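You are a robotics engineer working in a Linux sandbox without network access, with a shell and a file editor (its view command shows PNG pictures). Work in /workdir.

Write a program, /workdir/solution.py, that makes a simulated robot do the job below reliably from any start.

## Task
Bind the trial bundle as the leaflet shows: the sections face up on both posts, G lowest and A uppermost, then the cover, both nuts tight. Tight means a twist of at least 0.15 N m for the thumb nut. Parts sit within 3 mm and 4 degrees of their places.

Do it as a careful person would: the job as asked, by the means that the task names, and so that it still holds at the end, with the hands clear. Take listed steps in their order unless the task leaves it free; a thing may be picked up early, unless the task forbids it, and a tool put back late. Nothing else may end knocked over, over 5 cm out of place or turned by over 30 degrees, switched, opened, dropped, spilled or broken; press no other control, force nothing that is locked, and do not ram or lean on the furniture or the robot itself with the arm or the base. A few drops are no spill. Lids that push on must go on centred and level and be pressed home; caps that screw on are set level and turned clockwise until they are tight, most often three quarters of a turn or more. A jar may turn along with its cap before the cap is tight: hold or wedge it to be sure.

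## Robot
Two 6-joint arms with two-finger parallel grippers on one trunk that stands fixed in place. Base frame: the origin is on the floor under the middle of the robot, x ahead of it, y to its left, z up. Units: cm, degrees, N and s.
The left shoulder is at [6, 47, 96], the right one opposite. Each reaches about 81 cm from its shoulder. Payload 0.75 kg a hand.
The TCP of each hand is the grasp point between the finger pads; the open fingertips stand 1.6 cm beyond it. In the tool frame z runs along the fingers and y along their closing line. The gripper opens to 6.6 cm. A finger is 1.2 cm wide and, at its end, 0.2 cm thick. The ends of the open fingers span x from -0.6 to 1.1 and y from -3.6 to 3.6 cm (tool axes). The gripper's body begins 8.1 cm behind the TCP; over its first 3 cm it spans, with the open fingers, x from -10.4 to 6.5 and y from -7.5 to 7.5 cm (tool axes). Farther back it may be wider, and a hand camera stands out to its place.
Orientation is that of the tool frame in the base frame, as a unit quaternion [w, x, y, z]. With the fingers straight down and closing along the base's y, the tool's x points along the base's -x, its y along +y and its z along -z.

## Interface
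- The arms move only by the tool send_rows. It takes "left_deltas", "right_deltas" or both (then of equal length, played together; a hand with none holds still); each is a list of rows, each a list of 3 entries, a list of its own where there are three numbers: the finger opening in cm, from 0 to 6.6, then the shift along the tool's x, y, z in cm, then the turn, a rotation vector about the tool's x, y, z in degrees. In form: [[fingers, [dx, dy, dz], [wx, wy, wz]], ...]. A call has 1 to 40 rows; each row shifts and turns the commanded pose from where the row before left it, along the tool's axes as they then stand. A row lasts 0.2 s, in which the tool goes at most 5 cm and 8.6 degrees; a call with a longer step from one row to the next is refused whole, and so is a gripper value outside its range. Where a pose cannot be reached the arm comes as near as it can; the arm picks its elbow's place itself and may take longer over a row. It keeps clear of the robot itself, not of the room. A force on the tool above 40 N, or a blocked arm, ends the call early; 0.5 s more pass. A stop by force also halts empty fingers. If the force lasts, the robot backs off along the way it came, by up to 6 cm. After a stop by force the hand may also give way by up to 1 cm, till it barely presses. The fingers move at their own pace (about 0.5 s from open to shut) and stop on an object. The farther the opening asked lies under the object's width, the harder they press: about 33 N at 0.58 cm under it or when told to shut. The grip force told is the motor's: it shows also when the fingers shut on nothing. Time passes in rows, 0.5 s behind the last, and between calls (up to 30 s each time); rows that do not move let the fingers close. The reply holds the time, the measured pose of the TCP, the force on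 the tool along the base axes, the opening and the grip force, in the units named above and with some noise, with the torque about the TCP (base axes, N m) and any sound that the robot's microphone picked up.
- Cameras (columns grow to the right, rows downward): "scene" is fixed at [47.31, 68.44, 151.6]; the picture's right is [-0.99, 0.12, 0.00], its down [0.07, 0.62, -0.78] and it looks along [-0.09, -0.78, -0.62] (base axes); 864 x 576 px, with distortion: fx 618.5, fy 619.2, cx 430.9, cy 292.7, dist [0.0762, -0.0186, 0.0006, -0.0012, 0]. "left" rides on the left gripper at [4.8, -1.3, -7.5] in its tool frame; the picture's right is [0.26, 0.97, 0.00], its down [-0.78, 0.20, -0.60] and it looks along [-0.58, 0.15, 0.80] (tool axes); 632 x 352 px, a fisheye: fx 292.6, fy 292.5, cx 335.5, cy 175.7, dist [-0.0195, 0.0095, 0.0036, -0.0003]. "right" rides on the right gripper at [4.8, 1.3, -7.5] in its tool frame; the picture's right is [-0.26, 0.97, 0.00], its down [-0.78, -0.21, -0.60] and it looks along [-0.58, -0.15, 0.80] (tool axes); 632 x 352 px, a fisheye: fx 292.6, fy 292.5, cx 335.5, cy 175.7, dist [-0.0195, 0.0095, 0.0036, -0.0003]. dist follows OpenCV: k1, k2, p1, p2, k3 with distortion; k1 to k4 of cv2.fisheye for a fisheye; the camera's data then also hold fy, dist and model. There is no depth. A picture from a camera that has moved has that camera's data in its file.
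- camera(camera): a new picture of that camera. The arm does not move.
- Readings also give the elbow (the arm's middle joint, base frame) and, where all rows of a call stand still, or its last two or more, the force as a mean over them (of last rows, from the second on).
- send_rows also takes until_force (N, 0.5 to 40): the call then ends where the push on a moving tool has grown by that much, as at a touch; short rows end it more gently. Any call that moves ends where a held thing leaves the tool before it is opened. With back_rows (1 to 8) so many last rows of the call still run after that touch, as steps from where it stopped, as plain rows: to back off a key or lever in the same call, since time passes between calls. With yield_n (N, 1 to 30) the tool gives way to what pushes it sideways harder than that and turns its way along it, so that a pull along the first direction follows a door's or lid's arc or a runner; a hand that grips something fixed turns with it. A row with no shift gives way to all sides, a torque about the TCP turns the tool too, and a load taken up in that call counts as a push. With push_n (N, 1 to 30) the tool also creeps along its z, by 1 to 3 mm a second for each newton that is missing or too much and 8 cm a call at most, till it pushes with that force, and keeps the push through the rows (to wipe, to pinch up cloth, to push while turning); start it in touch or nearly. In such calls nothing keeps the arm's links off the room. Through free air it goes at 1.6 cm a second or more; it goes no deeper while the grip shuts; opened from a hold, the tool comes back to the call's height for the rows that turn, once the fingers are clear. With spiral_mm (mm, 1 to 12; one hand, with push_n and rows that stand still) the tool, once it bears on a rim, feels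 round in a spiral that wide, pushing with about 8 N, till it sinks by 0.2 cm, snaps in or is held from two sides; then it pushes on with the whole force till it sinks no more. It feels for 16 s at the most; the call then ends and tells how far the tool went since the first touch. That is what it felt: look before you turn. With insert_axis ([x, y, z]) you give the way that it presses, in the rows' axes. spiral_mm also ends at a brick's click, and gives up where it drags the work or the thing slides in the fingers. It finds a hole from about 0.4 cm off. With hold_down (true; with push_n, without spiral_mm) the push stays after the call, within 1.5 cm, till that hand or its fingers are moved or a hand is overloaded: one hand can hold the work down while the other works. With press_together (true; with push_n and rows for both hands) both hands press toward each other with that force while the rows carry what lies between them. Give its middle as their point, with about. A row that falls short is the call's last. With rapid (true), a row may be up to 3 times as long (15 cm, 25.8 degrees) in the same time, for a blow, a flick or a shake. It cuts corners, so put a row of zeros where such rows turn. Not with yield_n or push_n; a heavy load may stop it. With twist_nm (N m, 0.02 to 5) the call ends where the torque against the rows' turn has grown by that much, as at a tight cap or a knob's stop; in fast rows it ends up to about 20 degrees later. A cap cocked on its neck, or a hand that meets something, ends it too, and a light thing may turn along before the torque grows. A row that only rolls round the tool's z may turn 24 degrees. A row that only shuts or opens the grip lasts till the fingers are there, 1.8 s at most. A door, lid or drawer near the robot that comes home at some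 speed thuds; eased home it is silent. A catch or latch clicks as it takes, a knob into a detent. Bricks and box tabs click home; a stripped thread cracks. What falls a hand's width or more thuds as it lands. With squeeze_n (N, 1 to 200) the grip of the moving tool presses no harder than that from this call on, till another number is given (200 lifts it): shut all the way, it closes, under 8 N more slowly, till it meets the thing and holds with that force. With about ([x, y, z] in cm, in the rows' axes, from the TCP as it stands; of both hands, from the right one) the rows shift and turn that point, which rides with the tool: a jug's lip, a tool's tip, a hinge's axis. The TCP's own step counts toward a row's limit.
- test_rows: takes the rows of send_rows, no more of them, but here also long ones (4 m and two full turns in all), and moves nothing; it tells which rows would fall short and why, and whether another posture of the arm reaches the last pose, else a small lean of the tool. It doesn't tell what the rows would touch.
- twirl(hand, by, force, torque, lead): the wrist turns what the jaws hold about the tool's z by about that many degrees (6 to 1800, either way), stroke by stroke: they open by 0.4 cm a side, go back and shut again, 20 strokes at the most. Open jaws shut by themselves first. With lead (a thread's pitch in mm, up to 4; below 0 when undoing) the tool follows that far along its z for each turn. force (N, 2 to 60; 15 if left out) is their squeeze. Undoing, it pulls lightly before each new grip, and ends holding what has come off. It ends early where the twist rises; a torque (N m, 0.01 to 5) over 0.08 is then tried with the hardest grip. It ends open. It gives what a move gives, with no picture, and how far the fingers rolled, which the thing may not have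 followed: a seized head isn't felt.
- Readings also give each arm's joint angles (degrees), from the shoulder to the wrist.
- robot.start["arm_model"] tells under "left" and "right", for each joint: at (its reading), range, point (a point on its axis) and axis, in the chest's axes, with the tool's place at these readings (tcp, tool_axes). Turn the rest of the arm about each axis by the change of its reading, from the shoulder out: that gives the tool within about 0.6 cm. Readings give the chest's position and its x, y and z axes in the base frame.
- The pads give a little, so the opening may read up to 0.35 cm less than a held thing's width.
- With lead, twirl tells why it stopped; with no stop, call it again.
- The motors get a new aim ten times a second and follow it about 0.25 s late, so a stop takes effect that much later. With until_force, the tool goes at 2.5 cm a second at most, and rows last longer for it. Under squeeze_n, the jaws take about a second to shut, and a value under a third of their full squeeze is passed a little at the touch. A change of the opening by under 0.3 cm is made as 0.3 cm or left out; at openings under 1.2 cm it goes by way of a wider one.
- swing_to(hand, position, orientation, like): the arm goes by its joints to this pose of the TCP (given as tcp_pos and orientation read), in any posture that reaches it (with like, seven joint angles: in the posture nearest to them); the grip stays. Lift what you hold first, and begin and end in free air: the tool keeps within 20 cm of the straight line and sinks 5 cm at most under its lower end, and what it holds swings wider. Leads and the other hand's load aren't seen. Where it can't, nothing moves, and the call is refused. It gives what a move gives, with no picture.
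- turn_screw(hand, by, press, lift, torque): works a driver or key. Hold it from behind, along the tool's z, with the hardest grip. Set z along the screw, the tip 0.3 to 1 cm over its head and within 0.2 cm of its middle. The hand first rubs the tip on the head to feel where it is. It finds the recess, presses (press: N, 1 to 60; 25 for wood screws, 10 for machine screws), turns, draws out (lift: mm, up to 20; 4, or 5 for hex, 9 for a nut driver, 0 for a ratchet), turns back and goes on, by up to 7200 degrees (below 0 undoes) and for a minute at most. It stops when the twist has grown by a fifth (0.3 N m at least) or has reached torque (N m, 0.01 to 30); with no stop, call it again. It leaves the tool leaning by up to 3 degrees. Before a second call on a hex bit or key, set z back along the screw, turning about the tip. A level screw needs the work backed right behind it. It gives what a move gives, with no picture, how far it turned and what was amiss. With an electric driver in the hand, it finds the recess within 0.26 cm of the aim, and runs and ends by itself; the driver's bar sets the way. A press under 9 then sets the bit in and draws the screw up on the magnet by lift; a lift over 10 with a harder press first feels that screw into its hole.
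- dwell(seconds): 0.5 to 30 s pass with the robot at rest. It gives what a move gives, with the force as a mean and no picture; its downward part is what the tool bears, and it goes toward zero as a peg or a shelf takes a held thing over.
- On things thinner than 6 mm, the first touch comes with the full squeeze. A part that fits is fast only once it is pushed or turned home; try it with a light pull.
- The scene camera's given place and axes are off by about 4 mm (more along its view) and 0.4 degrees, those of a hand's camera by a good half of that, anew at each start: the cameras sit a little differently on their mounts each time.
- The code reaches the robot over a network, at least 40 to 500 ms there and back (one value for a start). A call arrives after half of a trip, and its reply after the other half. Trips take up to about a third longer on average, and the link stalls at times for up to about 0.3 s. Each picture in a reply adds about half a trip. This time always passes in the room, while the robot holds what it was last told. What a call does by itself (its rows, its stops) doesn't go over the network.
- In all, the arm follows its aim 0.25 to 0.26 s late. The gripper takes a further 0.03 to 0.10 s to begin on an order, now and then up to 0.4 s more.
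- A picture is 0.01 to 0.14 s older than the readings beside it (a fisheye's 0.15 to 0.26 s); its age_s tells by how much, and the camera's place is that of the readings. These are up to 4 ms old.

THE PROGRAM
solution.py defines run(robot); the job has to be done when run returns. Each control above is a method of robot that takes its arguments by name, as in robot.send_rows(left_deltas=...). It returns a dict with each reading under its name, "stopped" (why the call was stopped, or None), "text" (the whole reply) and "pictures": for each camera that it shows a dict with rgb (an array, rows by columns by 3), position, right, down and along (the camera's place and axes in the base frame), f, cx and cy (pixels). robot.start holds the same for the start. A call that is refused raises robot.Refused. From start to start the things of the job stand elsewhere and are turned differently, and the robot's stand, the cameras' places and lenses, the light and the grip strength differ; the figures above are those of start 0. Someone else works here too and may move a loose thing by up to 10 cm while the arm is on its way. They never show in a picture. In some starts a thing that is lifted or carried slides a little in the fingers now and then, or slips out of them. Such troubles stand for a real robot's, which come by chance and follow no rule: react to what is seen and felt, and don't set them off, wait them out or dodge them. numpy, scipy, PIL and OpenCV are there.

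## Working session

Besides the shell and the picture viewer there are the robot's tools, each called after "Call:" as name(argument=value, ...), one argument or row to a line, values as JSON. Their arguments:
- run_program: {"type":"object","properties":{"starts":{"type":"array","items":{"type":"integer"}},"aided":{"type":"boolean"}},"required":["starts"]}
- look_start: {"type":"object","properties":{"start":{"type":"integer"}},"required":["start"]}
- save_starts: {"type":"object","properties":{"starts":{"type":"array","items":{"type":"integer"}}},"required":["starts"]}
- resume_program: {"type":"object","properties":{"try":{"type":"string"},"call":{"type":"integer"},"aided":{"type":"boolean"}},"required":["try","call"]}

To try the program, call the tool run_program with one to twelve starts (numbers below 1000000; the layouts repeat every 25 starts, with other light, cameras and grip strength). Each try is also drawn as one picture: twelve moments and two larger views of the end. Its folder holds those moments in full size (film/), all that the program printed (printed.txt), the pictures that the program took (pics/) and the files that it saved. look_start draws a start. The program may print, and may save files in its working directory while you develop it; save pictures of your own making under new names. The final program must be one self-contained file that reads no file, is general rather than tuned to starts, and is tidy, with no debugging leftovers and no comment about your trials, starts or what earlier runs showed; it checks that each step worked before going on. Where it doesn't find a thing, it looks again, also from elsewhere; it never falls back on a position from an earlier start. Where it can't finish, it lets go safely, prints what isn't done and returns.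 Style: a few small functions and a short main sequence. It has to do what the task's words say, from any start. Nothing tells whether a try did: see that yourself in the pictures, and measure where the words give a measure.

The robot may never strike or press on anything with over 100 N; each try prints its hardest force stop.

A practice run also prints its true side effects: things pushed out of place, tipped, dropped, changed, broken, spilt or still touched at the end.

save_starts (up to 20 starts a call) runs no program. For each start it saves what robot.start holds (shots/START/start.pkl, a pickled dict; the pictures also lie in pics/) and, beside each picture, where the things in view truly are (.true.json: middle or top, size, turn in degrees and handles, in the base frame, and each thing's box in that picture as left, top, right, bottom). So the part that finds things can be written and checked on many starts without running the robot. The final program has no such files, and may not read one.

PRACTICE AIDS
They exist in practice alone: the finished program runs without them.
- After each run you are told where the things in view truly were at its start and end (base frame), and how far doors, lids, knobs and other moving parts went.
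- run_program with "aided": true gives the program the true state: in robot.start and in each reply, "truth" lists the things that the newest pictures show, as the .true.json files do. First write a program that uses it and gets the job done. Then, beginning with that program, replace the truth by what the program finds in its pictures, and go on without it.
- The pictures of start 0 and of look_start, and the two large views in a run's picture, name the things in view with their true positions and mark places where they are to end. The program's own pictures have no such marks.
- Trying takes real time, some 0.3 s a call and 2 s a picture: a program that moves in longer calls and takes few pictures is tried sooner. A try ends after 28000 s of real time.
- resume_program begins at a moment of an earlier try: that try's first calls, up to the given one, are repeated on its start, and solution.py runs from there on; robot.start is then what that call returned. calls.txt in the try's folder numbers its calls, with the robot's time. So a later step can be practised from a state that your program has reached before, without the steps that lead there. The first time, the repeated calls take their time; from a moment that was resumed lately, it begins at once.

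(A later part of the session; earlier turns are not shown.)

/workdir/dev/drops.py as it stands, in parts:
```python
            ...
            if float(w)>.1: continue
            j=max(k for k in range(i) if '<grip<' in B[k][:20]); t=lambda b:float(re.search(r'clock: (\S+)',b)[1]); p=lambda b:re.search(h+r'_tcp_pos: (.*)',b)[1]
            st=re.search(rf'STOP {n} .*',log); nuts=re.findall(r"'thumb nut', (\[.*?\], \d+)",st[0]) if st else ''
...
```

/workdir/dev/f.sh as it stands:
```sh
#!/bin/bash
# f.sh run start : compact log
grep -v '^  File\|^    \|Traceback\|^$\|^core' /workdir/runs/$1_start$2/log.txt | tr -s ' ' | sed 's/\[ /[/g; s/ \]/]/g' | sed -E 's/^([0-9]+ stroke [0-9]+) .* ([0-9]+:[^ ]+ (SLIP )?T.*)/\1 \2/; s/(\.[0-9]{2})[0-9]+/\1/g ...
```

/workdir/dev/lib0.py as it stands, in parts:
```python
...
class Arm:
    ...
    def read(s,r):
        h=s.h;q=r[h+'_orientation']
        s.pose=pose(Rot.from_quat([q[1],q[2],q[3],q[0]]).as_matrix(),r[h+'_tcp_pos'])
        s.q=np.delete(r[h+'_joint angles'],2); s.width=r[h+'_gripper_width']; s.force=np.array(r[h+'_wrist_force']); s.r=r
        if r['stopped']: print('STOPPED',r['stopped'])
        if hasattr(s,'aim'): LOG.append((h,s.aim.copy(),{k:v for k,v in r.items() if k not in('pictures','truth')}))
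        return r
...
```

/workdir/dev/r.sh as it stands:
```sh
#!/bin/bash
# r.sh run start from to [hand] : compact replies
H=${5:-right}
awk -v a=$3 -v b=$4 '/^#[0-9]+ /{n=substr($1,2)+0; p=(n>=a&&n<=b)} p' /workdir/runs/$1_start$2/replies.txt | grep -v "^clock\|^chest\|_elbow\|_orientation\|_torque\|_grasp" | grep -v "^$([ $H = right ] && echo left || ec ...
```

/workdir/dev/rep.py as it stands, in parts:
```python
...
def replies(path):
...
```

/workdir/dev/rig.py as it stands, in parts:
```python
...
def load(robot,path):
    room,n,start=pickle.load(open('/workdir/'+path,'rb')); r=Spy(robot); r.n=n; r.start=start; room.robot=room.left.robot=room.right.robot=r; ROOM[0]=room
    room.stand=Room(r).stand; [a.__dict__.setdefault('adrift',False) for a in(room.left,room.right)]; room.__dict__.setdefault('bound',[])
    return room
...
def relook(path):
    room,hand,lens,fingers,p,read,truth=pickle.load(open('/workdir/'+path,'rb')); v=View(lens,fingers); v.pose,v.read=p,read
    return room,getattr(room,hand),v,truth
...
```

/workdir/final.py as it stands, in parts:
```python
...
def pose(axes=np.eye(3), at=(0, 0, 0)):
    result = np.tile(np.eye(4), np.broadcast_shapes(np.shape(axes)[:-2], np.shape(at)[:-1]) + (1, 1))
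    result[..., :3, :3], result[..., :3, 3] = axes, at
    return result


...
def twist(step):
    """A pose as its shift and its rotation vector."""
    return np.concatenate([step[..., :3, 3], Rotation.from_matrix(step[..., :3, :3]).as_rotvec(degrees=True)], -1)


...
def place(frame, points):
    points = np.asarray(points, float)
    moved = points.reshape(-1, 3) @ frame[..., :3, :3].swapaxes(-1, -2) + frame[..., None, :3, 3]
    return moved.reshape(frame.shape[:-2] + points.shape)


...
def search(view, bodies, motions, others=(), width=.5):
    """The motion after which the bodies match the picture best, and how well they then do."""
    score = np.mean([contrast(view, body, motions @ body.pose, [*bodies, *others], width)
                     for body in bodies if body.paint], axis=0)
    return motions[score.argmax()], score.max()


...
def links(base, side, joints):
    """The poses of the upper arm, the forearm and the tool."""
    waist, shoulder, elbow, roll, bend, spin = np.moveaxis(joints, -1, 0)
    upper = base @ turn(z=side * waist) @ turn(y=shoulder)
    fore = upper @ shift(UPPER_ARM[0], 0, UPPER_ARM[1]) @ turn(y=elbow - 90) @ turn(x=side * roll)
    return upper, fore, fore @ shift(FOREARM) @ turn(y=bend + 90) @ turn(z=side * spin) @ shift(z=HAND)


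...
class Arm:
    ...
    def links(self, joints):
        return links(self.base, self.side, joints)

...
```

View /workdir/runs/048_start304/film.png

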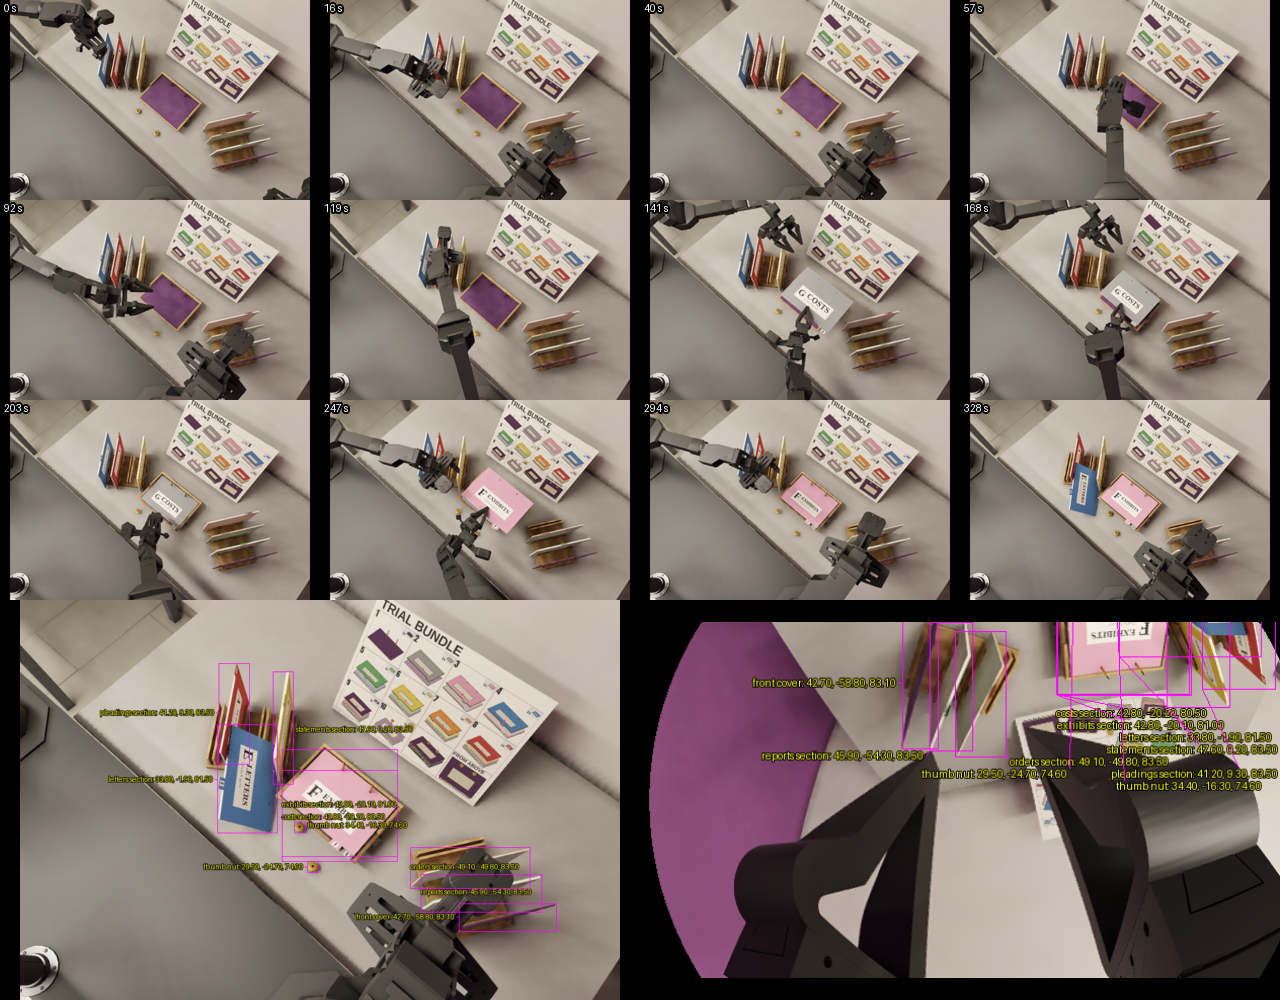

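```bash
cd /workdir; cat > dev/tn.py <<'EOF'
"""when do true nut positions / sorter positions change?"""
from rig import *
for d in sys.argv[2:]:
    last=[]
    for f in sorted(glob.glob(f'/workdir/runs/{d}/look*.pkl')):
        T=pickle.load(open(f,'rb'))[-1] or []
        for t in T:
            if t['name'].startswith(sys.argv[1]) and t['centre'][2]<78 and not any(norm(np.array(t['centre'])-c)<.6 and abs(t['tilt']-k)<10 for c,k in last):
                last.append((np.array(t['centre']),t['tilt'])); print(d,f[-7:-4],t['centre'],t['tilt'])
EOF
python3 dev/tn.py thumb 048_start316; sed -n '/== r/,/stroke/p' runs/048_start316/log.txt | cut -c1-170 | head -30; dev/r.sh 048 301 98 104; grep "^10[0-9] " runs/048_start301/quiet.txt
```

```text
048_start316 010 [26.9, -19.9, 74.6] 0
048_start316 010 [29.8, -9.1, 74.6] 0
048_start316 488 [29.9, -9.2, 75.1] 90
== r at call 469 cpu 43
474 spots [0.92 0.46] [ 30.01  -8.57  74.    27.3  -18.84  74.  ]
474 nut 0 [50 54] [30.12 -8.52 73.97] [-0.  0.  1.] 
474 nut 0 [50 54] [ 27.15 -19.09  73.97] [-0. -0.  1.] 
474 pinch right [346.02  -5.95   0.04] 1.7511139 0.16700639411525203 [59.67 36.57 96.76 -8.04 45.25 79.18]
478 spots [0.94 0.47] [ 30.26  -8.82  74.    27.05 -19.09  74.  ]
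478 nut 0 [48 52] [30.09 -8.69 73.96] [0. 0. 1.] T[29.8, -9.1][74.0, 75.3] y-149 t0
478 nut 0 [54 54] [ 27.21 -19.48  74.  ] [ 0. -0.  1.] T[29.8, -9.1][74.0, 75.3] y-149 t0
483 grip 1.26 [ 0.16  0.04 -0.03  0.33 -0.25  0.05]
485 pinch right [-1.55 -6.37 -0.1 ] 1.7615128 0.17520251954554042 [59.55 35.73 98.52 -8.24 43.03 66.94]
488 spots [0.59 0.46] [ 30.26  -8.82  74.    27.05 -19.09  74.  ]
488 nut 3 [22 54] [30.39 -9.3  74.01] [ 0. -0.  1.] T[29.9, -9.2][73.6, 76.6] y166 t90
488 nut 0 [54 54] [ 27.26 -19.5   74.  ] [ 0. -0.  1.] T[29.9, -9.2][73.6, 76.6] y166 t90
488 pinch right [319.54  -2.82   0.07] 1.4109507 0.468118080844498 [ 52.77  24.31 121.61  -4.98  34.26  97.31]
491 spots [0.94] [ 27.06 -19.34  74.  ]
491 nut 0 [54 54] [ 27.05 -19.36  73.95] [0. 0. 1.] T[26.9, -19.9][74.0, 75.3] y-21 t0
494 grip 2.04 [-0.14  0.11 -0.1  -0.54 -0.03 -0.17]
499 nut 0 [28 32] [ 50.65 -23.15  86.3 ] [0.02 0.01 1.  ] T[50.5, -23.3][86.1, 87.5] y50 t1
499 post 9 [32 75 12 19  0  0] [ 0.12 -0.48  0.28]
  RUB 509  it sank and bears again, or is held fro [-0.19, 0.07, -0.71]
511 nut 0 [30 33] [ 49.94 -23.92  84.82] [-0.01  0.    1.  ] T[49.7, -24.0][84.8, 86.1] y51 t0
511 seat [-0.01  0.04 -0.91] T[49.7, -24.0][84.8, 86.1] y51 t0
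513 strokes 0 [555 260]

#98 look<look<take_out camera {camera: right} taken 
#99 grip<take_out  {deltas: 2 squeeze_n: 200} p: [44.41 -47.11 94.3] F: [6.7 0.3 0.0] w: 3.38 J: [0.8 10.4 0.0 99.5 -2.0 73.2 18.3] right joints allow a turn about the tools z of: [150.0 -190.0] 
#100 follow<glide  {deltas: 2} p: [43.45 -50.29 94.18] F: [7.0 -1.4 -0.8] w: 3.38 J: [-5.0 8.1 0.0 102.8 0.0 70.8 11.5] right joints allow a turn about the tools z of: [160.0 -180.0] 
#101 follow<settle  {deltas: 2} p: [43.81 -51.03 92.43] F: [0.1 -1.2 3.0] w: 3.38 J: [-5.5 8.7 0.0 105.6 -1.2 65.0 12.9] right joints allow a turn about the tools z of: [160.0 -180.0] 
#102 follow<settle  {deltas: 9} p: [43.45 -50.73 91.78] F: [-2.3 0.0 5.5] w: 3.38 J: [-5.4 8.7 0.0 107.0 -0.5 63.8 11.4] right joints allow a turn about the tools z of: [160.0 -180.0] stops so far: 1 
#103 grip<clasp  {deltas: 2 squeeze_n: 200} p: [43.28 -51.15 91.89] F: [7.2 0.1 -1.5] w: 0.0 J: [-5.8 8.4 0.0 107.1 -1.1 64.1 11.7] right joints allow a turn about the tools z of: [160.0 -180.0] stops
#104 grip<take_out  {deltas: 2 squeeze_n: 200} p: [43.09 -51.49 91.95] F: [6.9 -0.1 -2.0] w: 3.38 J: [-6.1 8.3 0.0 107.2 -1.6 64.3 11.9] right joints allow a turn about the tools z of: [160.0 -180.0] 

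102 settle [-0.78 -0.96  3.03]
```

View /workdir/runs/048_start301/fit098_fit_sorter.jpg

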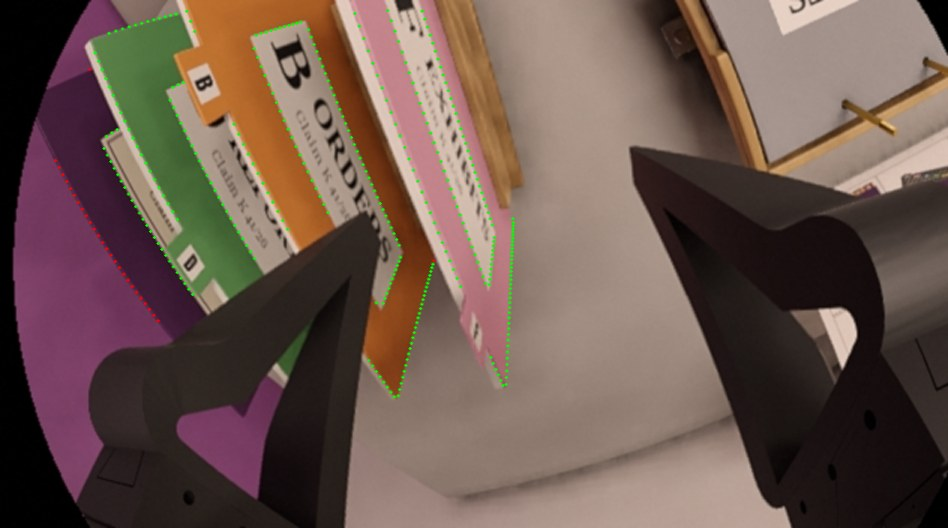

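```bash
cd /workdir; cat > dev/s1.py <<'EOF'
from rig import *
for f in 'look036','look098','look110':
    try: room,arm,v,T=relook(f'runs/048_start301/{f}.pkl'); print(f,room.right.sag,room.right.errors[:8])
    except Exception as e: print(e)
room,arm,v,T=relook('runs/048_start316/look478.pkl'); print(arm.sag,twist(room.jig.pose))
# first-try misses of settle by caller
import re,collections
S=collections.defaultdict(list)
for d in glob.glob('/workdir/runs/04[018]_start*'):
    R={int(m[1]):m[2] for m in re.finditer(r'^#(\d+) (\S+)',open(d+'/replies.txt').read(),re.M)}
    Q=[(int(l.split()[0]),np.array(l[l.index('[')+1:-2].split(),float)) for l in open(d+'/quiet.txt')]
    for i,(n,m) in enumerate(Q):
        if 'settle' in R[n-2]: continue
        k=n
        while 'settle' in R.get(k,''): k+=1
        S[R.get(k,'')].append((*m,(k-n+1)//2,int(d.split('start')[1]),n))
for k,v in S.items():
    v=np.array(v); l=norm(v[:,:2],axis=1); print(k,len(v),'lateral pct',np.percentile(l,[50,90,99,100]),'tries',v[:,3].mean().round(2),v[np.argsort(-l)[:3],4:].ravel())
EOF
python3 dev/s1.py; awk '$1<103' runs/048_start301/quiet.txt; dev/r.sh 048 316 476 485; awk '$1>476 && $1<495' runs/048_start316/quiet.txt
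```

```text
[Errno 2] No such file or directory: '/workdir/runs/048_start301/look036.pkl'
look098 [ 0.52  0.25 -0.64  0.7  -0.44 -0.14] [-0.15 -0.18 -0.22  0.26 -0.11  1.5  -0.01 -0.09]
look110 [ 0.52  0.25 -0.64  0.7  -0.44 -0.14] [-0.15 -0.18 -0.22  0.26 -0.11  1.5  -0.01 -0.09]
[-0.03 -0.04 -0.5   0.33 -0.31 -0.33] [ 49.81 -19.48  80.2    0.     0.     0.26]
send<grip<clasp 397 lateral pct [0.25 0.55 0.84 1.24] tries 1.66 [301. 102. 316. 202.  20. 320.]
look<look<look_again 536 lateral pct [0.16 0.45 0.72 1.03] tries 2.68 [ 54. 335.  49. 478.  16. 422.]
send<grip<pick_nut 81 lateral pct [0.25 0.54 0.89 1.05] tries 1.93 [320. 496.  53. 666. 303. 564.]
send<follow<glide 91 lateral pct [0.25 0.45 0.62 0.78] tries 3.18 [ 59. 770.  59. 721.  49. 519.]
send<grip<screw_down 829 lateral pct [0.11 0.26 0.73 1.13] tries 1.19 [ 51. 635.  21. 464.  16. 481.]
send<grip<slide 4 lateral pct [0.56 1.25 1.4  1.42] tries 1.5 [ 59. 966.  59. 696. 309. 822.]
41 settle [ 0.02  0.2  -0.04]
53 settle [-0.3  -0.34 -0.37]
55 settle [-0.   -0.17 -0.03]
57 settle [-0.16  0.32  0.08]
59 settle [-0.01 -0.07  0.01]
66 settle [-0.02  0.    0.04]
73 settle [ 0.04 -0.08 -0.1 ]
75 settle [ 0.02  0.23 -0.19]
77 settle [ 0.09 -0.12 -0.03]
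79 settle [ 0.05  0.1  -0.05]
102 settle [-0.78 -0.96  3.03]

#476 grip<pick_nut  {deltas: 2 squeeze_n: 200} p: [29.34 -9.78 80.04] F: [1.9 4.1 -1.0] w: 3.48 J: [62.0 31.2 0.0 97.7 -11.4 52.2 82.3] right joints allow a turn about the tools z of: [90.0 -250.0] 
#477 look<look<pick_nut dwell {seconds: 0.5} p: [29.34 -9.78 80.03] F: [0.4 3.1 0.0] mean force: [1.58 3.36 -0.58] w: 3.48 J: [62.0 31.2 0.0 97.7 -11.4 52.2 82.3] 
#478 look<look<pick_nut camera {camera: right} taken 
#479 follow<settle  {deltas: 2} p: [28.99 -9.76 78.93] F: [0.9 1.9 2.8] w: 3.48 J: [62.0 31.7 0.0 99.4 -11.0 48.7 81.6] right joints allow a turn about the tools z of: [90.0 -250.0] 
#480 follow<settle  {deltas: 7} p: [29.69 -9.53 75.63] F: [-4.3 -5.4 2.7] w: 3.48 J: [61.4 36.8 0.0 97.7 -11.6 45.7 82.5] right joints allow a turn about the tools z of: [90.0 -250.0] 
#481 follow<settle  {deltas: 2} p: [28.67 -9.9 77.3] F: [4.4 6.2 -5.1] w: 3.48 J: [62.2 33.7 0.0 99.6 -10.8 47.4 81.6] right joints allow a turn about the tools z of: [90.0 -250.0] 
#482 follow<settle  {deltas: 5} p: [29.65 -9.14 75.95] F: [-3.7 -5.3 3.4] w: 3.48 J: [61.8 36.5 0.0 97.5 -11.7 45.6 82.8] right joints allow a turn about the tools z of: [90.0 -250.0] 
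#483 grip<pick_nut  {deltas: 2 squeeze_n: 200} p: [29.65 -9.08 75.95] F: [1.2 1.0 -0.7] w: 1.26 J: [61.8 36.5 0.0 97.5 -11.7 45.5 82.8] right joints allow a turn about the tools z of: [90.0 -250.0] 
#484 grip<pick_nut  {deltas: 2 squeeze_n: 200} p: [29.65 -9.08 75.95] F: [1.0 1.1 -1.0] w: 3.45 J: [61.8 36.5 0.0 97.5 -11.7 45.5 82.8] right joints allow a turn about the tools z of: [90.0 -250.0] 
#485 follow<glide  {deltas: 4} p: [29.17 -8.9 80.68] F: [0.9 -1.3 -4.6] w: 3.45 J: [62.6 30.8 0.0 96.8 -11.0 52.2 82.4] right joints allow a turn about the tools z of: [90.0 -250.0] 

480 settle [-0.12 -0.37 -0.3 ]
482 settle [-0.15  0.02  0.02]
493 settle [ 0.12 -0.01  0.07]
```

```bash
cd /workdir; cat > dev/s2.py <<'EOF'
from rig import *
import re,collections
S=collections.defaultdict(list); ALL=[]
for d in sorted(glob.glob('/workdir/runs/04[18]_start*')):
    R={int(m[1]):(m[2],m[3]) for m in re.finditer(r'^#(\d+) (\S+) (.*)',open(d+'/replies.txt').read(),re.M)}
    Q=[(int(l.split()[0]),np.array(l[l.index('[')+1:-2].split(),float)) for l in open(d+'/quiet.txt')]
    looks=sorted(int(f.split('look')[-1][:-4]) for f in glob.glob(d+'/look*.pkl')); prev={'left':0,'right':0}
    for n,m in Q:
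        h='left' if 'left_d' in R[n][1] else 'right'; p,prev[h]=prev[h],n; l=max(x for x in looks if x<n)
        if l<p or not any('travel' in R[k][0] and h in R[k][1] for k in range(p+1,n)) or abs(m[2])>1.2: continue
        k=n
        while 'settle' in R.get(k,('',))[0]: k+=1
        room=pickle.load(open(f'{d}/look{l:03d}.pkl','rb'))[0]; arm=getattr(room,h)
        txt=open(d+'/replies.txt').read().split(f'\n#{n} ')[1]; q=np.delete(eval(re.search(h+r'_joint angles: (.*)',txt)[1]),2)
        pos=eval(re.search(h+r'_tcp_pos: (.*)',txt)[1]); w,*xyz=eval(re.search(h+r'_orientation: (.*)',txt)[1]); arm.told=pose(Rotation.from_quat([*xyz,w]).as_matrix(),pos); q=arm.joints
        pt=arm.in_hand[:3,3] if arm.held else np.zeros(3); dv=place(arm.links(q+arm.sag)[2],pt)-place(arm.links(q)[2],pt)
        S[R[k][0]].append([norm((m+(1-f)*dv)[:2]) for f in(1,.7,.5,.3,0)]); ALL.append(arm.sag)
for k,v in S.items(): print(k,len(v)); print(np.percentile(v,[50,90,100],axis=0))
print(np.mean(ALL,0),np.std(ALL,0))
EOF
python3 dev/s2.py; cat dev/tq2.py; dev/f.sh 048 300 400 | tail -5 | cut -c1-200; grep stroke runs/048_start300/log.txt | tail -3 | cut -c1-330; grep -h "strokes" runs/048_start30[08]/log.txt
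```

```text
send<grip<clasp 262
[[0.25 0.21 0.18 0.16 0.15]
 [0.57 0.45 0.37 0.33 0.29]
 [1.04 0.85 0.73 0.61 0.44]]
look<look<look_again 191
[[0.26 0.22 0.19 0.17 0.16]
 [0.52 0.43 0.36 0.31 0.3 ]
 [1.03 0.85 0.73 0.61 0.55]]
send<grip<pick_nut 55
[[0.3  0.26 0.22 0.2  0.22]
 [0.56 0.45 0.4  0.4  0.46]
 [1.05 1.01 0.98 0.96 0.93]]
send<follow<glide 64
[[0.31 0.23 0.22 0.2  0.21]
 [0.46 0.4  0.41 0.4  0.45]
 [0.78 0.62 0.64 0.66 0.72]]
send<grip<screw_down 39
[[0.16 0.17 0.16 0.17 0.19]
 [0.33 0.28 0.26 0.26 0.3 ]
 [0.42 0.32 0.31 0.31 0.33]]
send<grip<slide 3
[[0.28 0.16 0.17 0.19 0.23]
 [0.73 0.72 0.73 0.74 0.75]
 [0.85 0.86 0.87 0.87 0.89]]
[ 0.01  0.09 -0.03  0.08 -0.07 -0.03] [0.19 0.34 0.4  0.3  0.35 0.33]
"""true total turn per nut"""
import sys,re,glob,numpy as np
for d in sorted(sum((glob.glob(f'/workdir/runs/{r}_start*') for r in sys.argv[1:]),[])):
    groups=[];y0=None
    for l in open(d+'/log.txt'):
        m=re.search(r'T(\[.*?\])(\[.*?\]) y(\S+)',l)
        if ' seat ' in l and m: y0=float(m[3]); z0=m[2]
        if ' strokes ' in l: groups.append([l.split()[2],y0])
        if ' stroke ' in l and groups: groups[-1].append(l)
    for tilt,y,*L in groups:
        if len(L)<3 or y is None: continue
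        tot=0;last=0;hist=[]
        for l in L:
            t=int(l.split()[2]); ms=re.findall(r'T(\[.*?\])(\[.*?\]) y(\S+)',l)
            ms=[m for m in ms if abs(float(m[1][1:5])-84.6)<.5]
            if not ms or 'SLIP' in l and len(ms)>1: hist.append('?'); continue
            if len(ms)>1: ms=[min(ms,key=lambda m:abs(((y-float(m[2]))-(t-last-12)+180)%360-180))]
            dy=((y-float(ms[0][2]))-(t-last-12)+180)%360-180+(t-last-12)
            tot+=dy; y=float(ms[0][2]); last=t; v=[float(x) for x in re.findall(r'\d+:(\S+?)/',l)]
            hist.append(f"{tot:.0f}:{max(v):.2f}{'S'*('SLIP' in l)}")
        print(d[14:],'tilt',tilt,*hist[-5:])
947 stroke 2325 75:0.39/-0.0/2.03 T[59.7, -6.1][84.3, 85.6] y25 t0
957 stroke 2400 75:0.25/-0.3/2.18 SLIP T[59.7, -6.0][84.3, 85.6] y2 t0
 STOP 967 send_rows stopped in row 3 (right hand): the held thing left the tool; the commanded pose is now the measured one [('costs sec', [52.7, -10.2, 80.4], 0), ('exhibits ', [52.7, -10.0, 80.9], 0
967 stroke 2475 75:-0.06/-0.6/0.0 SLIP T[59.6, -6.1][84.3, 85.6] y-1 t0
== n1 at call 969 cpu 63
947 stroke 2325 15:0.17/0.1/2.18 30:-0.03/0.3/2.13 45:0.16/0.1/2.03 60:0.23/0.1/2.03 75:0.39/-0.0/2.03  T[59.7, -6.1][84.3, 85.6] y25 t0
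957 stroke 2400 15:0.06/-0.0/2.18 30:0.02/-0.1/2.13 45:0.24/-0.1/2.05 60:0.44/-0.2/2.11 75:0.25/-0.3/2.18 SLIP T[59.7, -6.0][84.3, 85.6] y2 t0
967 stroke 2475 15:0.33/0.1/2.11 30:0.20/-0.1/2.13 45:0.20/-0.3/2.0 60:0.06/-0.2/2.03 75:-0.06/-0.6/0.0 SLIP T[59.6, -6.1][84.3, 85.6] y-1 t0
528 strokes -40 [450 335]
736 strokes -40 [435 360]
561 strokes 0 [550 255]
675 strokes -32 [465 330]
```

```bash
cd /workdir; python3 dev/tq2.py 040 041 048 | awk '$3<=-12' | cut -c1-110; echo; python3 dev/tq2.py 048 | awk '$3>-12' | cut -c1-110
```

```text
040_start19 tilt -16 1713:0.06 1870:0.10 2030:0.02 2167:0.10 2290:0.43
040_start19 tilt -28 2169:0.09 2289:0.20 2397:0.27 2441:0.35S 2441:0.42S
040_start25 tilt -36 2018:-0.02 2125:0.18 2213:0.22 2264:0.22S 2276:0.21S
040_start25 tilt -44 2148:0.04 2204:0.00 2247:0.20 2278:0.23S 2285:0.17S
040_start38 tilt -24 1796:0.01 1949:0.02 2096:0.00 2228:0.23 2314:0.43
040_start38 tilt -36 2018:0.05 2131:0.08 2240:0.09 2330:0.27S 2331:0.19S
041_start50 tilt -40 2015:0.15 2125:0.17 2212:0.22 2294:0.43S 2299:0.29S
041_start50 tilt -40 2221:0.13 2279:0.28 2321:0.41 ? ?
041_start52 tilt -16 1837:0.03 1987:0.07 2143:0.21 2255:0.25S 2264:0.26S
041_start52 tilt -36 2000:-0.07 2134:0.03 2267:0.19 2289:0.23S 2300:0.29S
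041_start53 tilt -36 1770:0.17 1905:0.03 2040:0.27 2175:0.25 2292:0.47
041_start58 tilt -32 2025:0.06 2160:0.05 2293:0.42 2367:0.31S 2389:0.32S
041_start59 tilt -16 1834:0.10 1969:0.03 2104:0.08 2236:0.21 2313:0.39
041_start59 tilt -32 2065:0.09 2176:0.01 2296:0.08 2338:0.27S 2345:0.41S
048_start300 tilt -40 2040:0.09 2154:0.22 2261:0.31 2299:0.27S 2310:0.38S
048_start300 tilt -40 2210:-0.00 2280:0.15 2323:0.39 2346:0.44S 2349:0.33S
048_start302 tilt -16 1723:-0.03 1876:0.02 2037:0.07 2174:0.14 2270:0.37
048_start302 tilt -36 1999:-0.02 2134:0.01 2267:0.24 2308:0.31S 2375:0.33S
048_start303 tilt -32 1994:0.14 2129:0.23 2263:0.33 2284:0.26S 2297:0.31S
048_start308 tilt -32 2032:0.06 2168:0.03 2299:0.36 2305:0.29S 2341:0.34S
048_start309 tilt -16 1792:0.02 1926:0.01 2060:0.08 2191:0.23 2285:0.41S
048_start309 tilt -32 2029:0.03 2148:0.01 2263:0.14 2325:0.28S 2332:0.32S
048_start319 tilt -16 1947:0.07 2108:0.08 2241:0.28 2256:0.29S 2265:0.28S
048_start319 tilt -36 1998:0.01 2133:0.07 2265:0.27 2285:0.22S 2288:0.29S

048_start301 tilt 0 1165:0.26 1456:0.23 1748:0.21 2041:0.18 2247:0.35
048_start301 tilt 0 1469:0.05 1755:0.03 2049:0.07 2340:0.12 2536:0.31
048_start303 tilt 0 1110:0.10 1401:0.04 1696:0.07 1987:0.06 2229:0.32S
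048_start307 tilt 0 1428:0.21 1720:0.16 2015:0.20 2310:0.13 2469:0.30
048_start307 tilt 0 1159:0.07 1441:0.04 1710:0.24 2002:0.27 2254:0.36
048_start308 tilt 0 1170:-0.01 1466:0.03 1755:0.02 2056:0.08 2233:0.32
048_start310 tilt 0 1171:0.05 1466:0.05 1756:0.01 2050:0.08 2236:0.32
048_start310 tilt 0 1469:0.08 1764:0.08 2054:0.07 2348:0.10 2546:0.34
048_start316 tilt 0 1162:0.11 1456:0.08 1751:0.08 2046:0.10 2229:0.34
048_start320 tilt 0 1184:0.06 1475:0.10 1769:0.01 2061:0.08 2240:0.37
048_start320 tilt 0 1171:0.02 1465:0.04 1755:0.06 2048:0.23 2236:0.31
```

```bash
cd /workdir; for s in 307 301; do grep -E "stroke|seat" runs/048_start$s/log.txt | sed -E 's#/[-0-9.]+/[0-9.]+##g' | cut -c1-250; done
```

```text
541 seat [-0.11  0.19 -0.77] T[49.8, -28.9][84.8, 86.1] y38 t0
543 strokes 0 [545 250]
555 stroke 295 295:0.05  T[49.7, -28.9][84.9, 86.2] y133 t0
567 stroke 590 295:0.19  T[49.7, -28.9][84.7, 86.0] y-162 t0
579 stroke 885 295:0.21  T[49.8, -28.9][84.7, 86.0] y-87 t0
589 stroke 1180 295:0.12  T[49.8, -28.9][84.6, 85.9] y-15 t0
597 stroke 1475 295:0.21  T[49.8, -28.9][84.5, 85.8] y50 t0
605 stroke 1770 295:0.16  T[49.8, -28.9][84.5, 85.8] y118 t0
620 stroke 2065 180:0.14 195:0.17 210:0.18 225:0.20 240:0.12 255:0.16 270:0.17 285:0.01 295:0.05  T[49.7, -29.0][84.4, 85.7] y-177 t0
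646 stroke 2360 15:0.08 30:0.12 45:0.13 60:0.06 75:0.10 90:0.09 105:0.09 120:0.06 135:0.08 150:0.09 165:0.07 180:0.06 195:0.04 210:0.08 225:0.05 240:0.01 255:0.05 270:0.05 285:0.08 295:0.04  T[49.7, -28.9][84.4, 85.7] y-112 t0
663 stroke 2525 15:0.03 30:0.09 45:0.10 60:0.15 75:0.10 90:0.19 105:0.20 120:0.17 135:0.22 150:0.23 165:0.30  T[49.8, -28.9][84.3, 85.6] y89 t0
695 seat [-0.17 -0.18 -0.77] T[49.6, -21.1][84.8, 86.1] y98 t0
697 strokes 0 [550 255]
707 stroke 295 295:0.17  T[49.6, -21.1][84.7, 86.0] y-174 t0
715 stroke 590 295:0.02  T[49.6, -21.1][84.7, 86.0] y-108 t0
723 stroke 885 295:0.05  T[49.6, -21.0][84.6, 85.9] y-40 t0
731 stroke 1180 295:0.07  T[49.6, -21.1][84.6, 85.9] y19 t0
739 stroke 1475 295:0.04  T[49.6, -21.1][84.6, 85.9] y97 t0
749 stroke 1770 295:0.24  T[49.7, -21.1][84.4, 85.7] y-172 t0
764 stroke 2065 180:0.13 195:0.14 210:0.11 225:0.12 240:0.13 255:0.11 270:0.19 285:0.27 295:0.20  T[49.7, -21.1][84.3, 85.6] y-104 t0
789 stroke 2320 15:0.18 30:0.14 45:0.17 60:0.19 75:0.18 90:0.14 105:0.11 120:0.09 135:0.07 150:0.06 165:0.09 180:0.15 195:0.17 210:0.25 225:0.27 240:0.29 255:0.36  T[49.7, -21.1][84.3, 85.6] y4 t0
549 seat [ 1.27  0.61 -1.15] T[56.1, -28.5][84.2, 85.9] y-7 t8
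567 seat [ 0.02  0.02 -0.77] T[54.8, -29.1][84.8, 86.1] y-7 t0
569 strokes 0 [540 245]
579 stroke 295 295:0.14  T[54.8, -29.0][84.8, 86.2] y59 t1
587 stroke 590 295:0.18  T[54.7, -29.1][84.7, 86.0] y132 t0
595 stroke 885 295:0.04  T[54.7, -29.0][84.6, 85.9] y-165 t0
607 stroke 1180 295:0.26  T[54.8, -29.0][84.5, 85.8] y-92 t0
615 stroke 1475 295:0.23  T[54.8, -28.9][84.5, 85.8] y-23 t0
625 stroke 1770 295:0.21  T[54.8, -28.9][84.4, 85.7] y45 t0
642 stroke 2065 180:0.18 195:0.15 210:0.12 225:0.12 240:0.08 255:0.17 270:0.08 285:0.10 295:0.10  T[54.8, -29.0][84.3, 85.6] y112 t0
662 stroke 2275 15:0.06 30:0.09 45:0.04 60:0.11 75:0.14 90:0.13 105:0.14 120:0.20 135:0.22 150:0.26 165:0.27 180:0.28 195:0.28 210:0.35  T[54.7, -29.0][84.3, 85.6] y-94 t0
694 seat [ 0.17  1.03 -0.88] T[55.5, -19.7][84.3, 85.7] y-128 t2
712 seat [-0.06 -0.02 -0.67] T[54.7, -21.1][84.8, 86.1] y-127 t0
714 strokes 0 [550 255]
724 stroke 295 295:0.04  T[54.8, -20.9][84.8, 86.1] y-61 t0
732 stroke 590 295:0.04  T[54.8, -21.0][84.7, 86.0] y7 t0
740 stroke 885 295:0.16  T[54.7, -21.0][84.7, 86.0] y70 t0
748 stroke 1180 295:0.03  T[54.7, -21.0][84.6, 85.9] y141 t0
756 stroke 1475 295:0.05  T[54.7, -21.1][84.5, 85.8] y-156 t0
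764 stroke 1770 295:0.03  T[54.7, -21.1][84.6, 85.9] y-82 t0
779 stroke 2065 180:0.02 195:0.07 210:0.05 225:0.02 240:0.05 255:0.05 270:0.03 285:0.03 295:0.06  T[54.7, -21.0][84.4, 85.7] y-16 t0
805 stroke 2360 15:0.04 30:0.05 45:0.10 60:0.06 75:0.06 90:0.12 105:0.04 120:0.05 135:0.02 150:0.05 165:0.05 180:0.04 195:0.01 210:0.04 225:0.03 240:0.03 255:0.09 270:0.03 285:0.02 295:0.06  T[54.7, -21.1][84.4, 85.7] y53 t0
826 stroke 2585 15:0.05 30:0.04 45:0.02 60:0.03 75:0.05 90:0.06 105:0.07 120:0.09 135:0.18 150:0.21 165:0.18 180:0.26 195:0.19 210:0.18 225:0.31  T[54.8, -21.0][84.3, 85.6] y-143 t0
```

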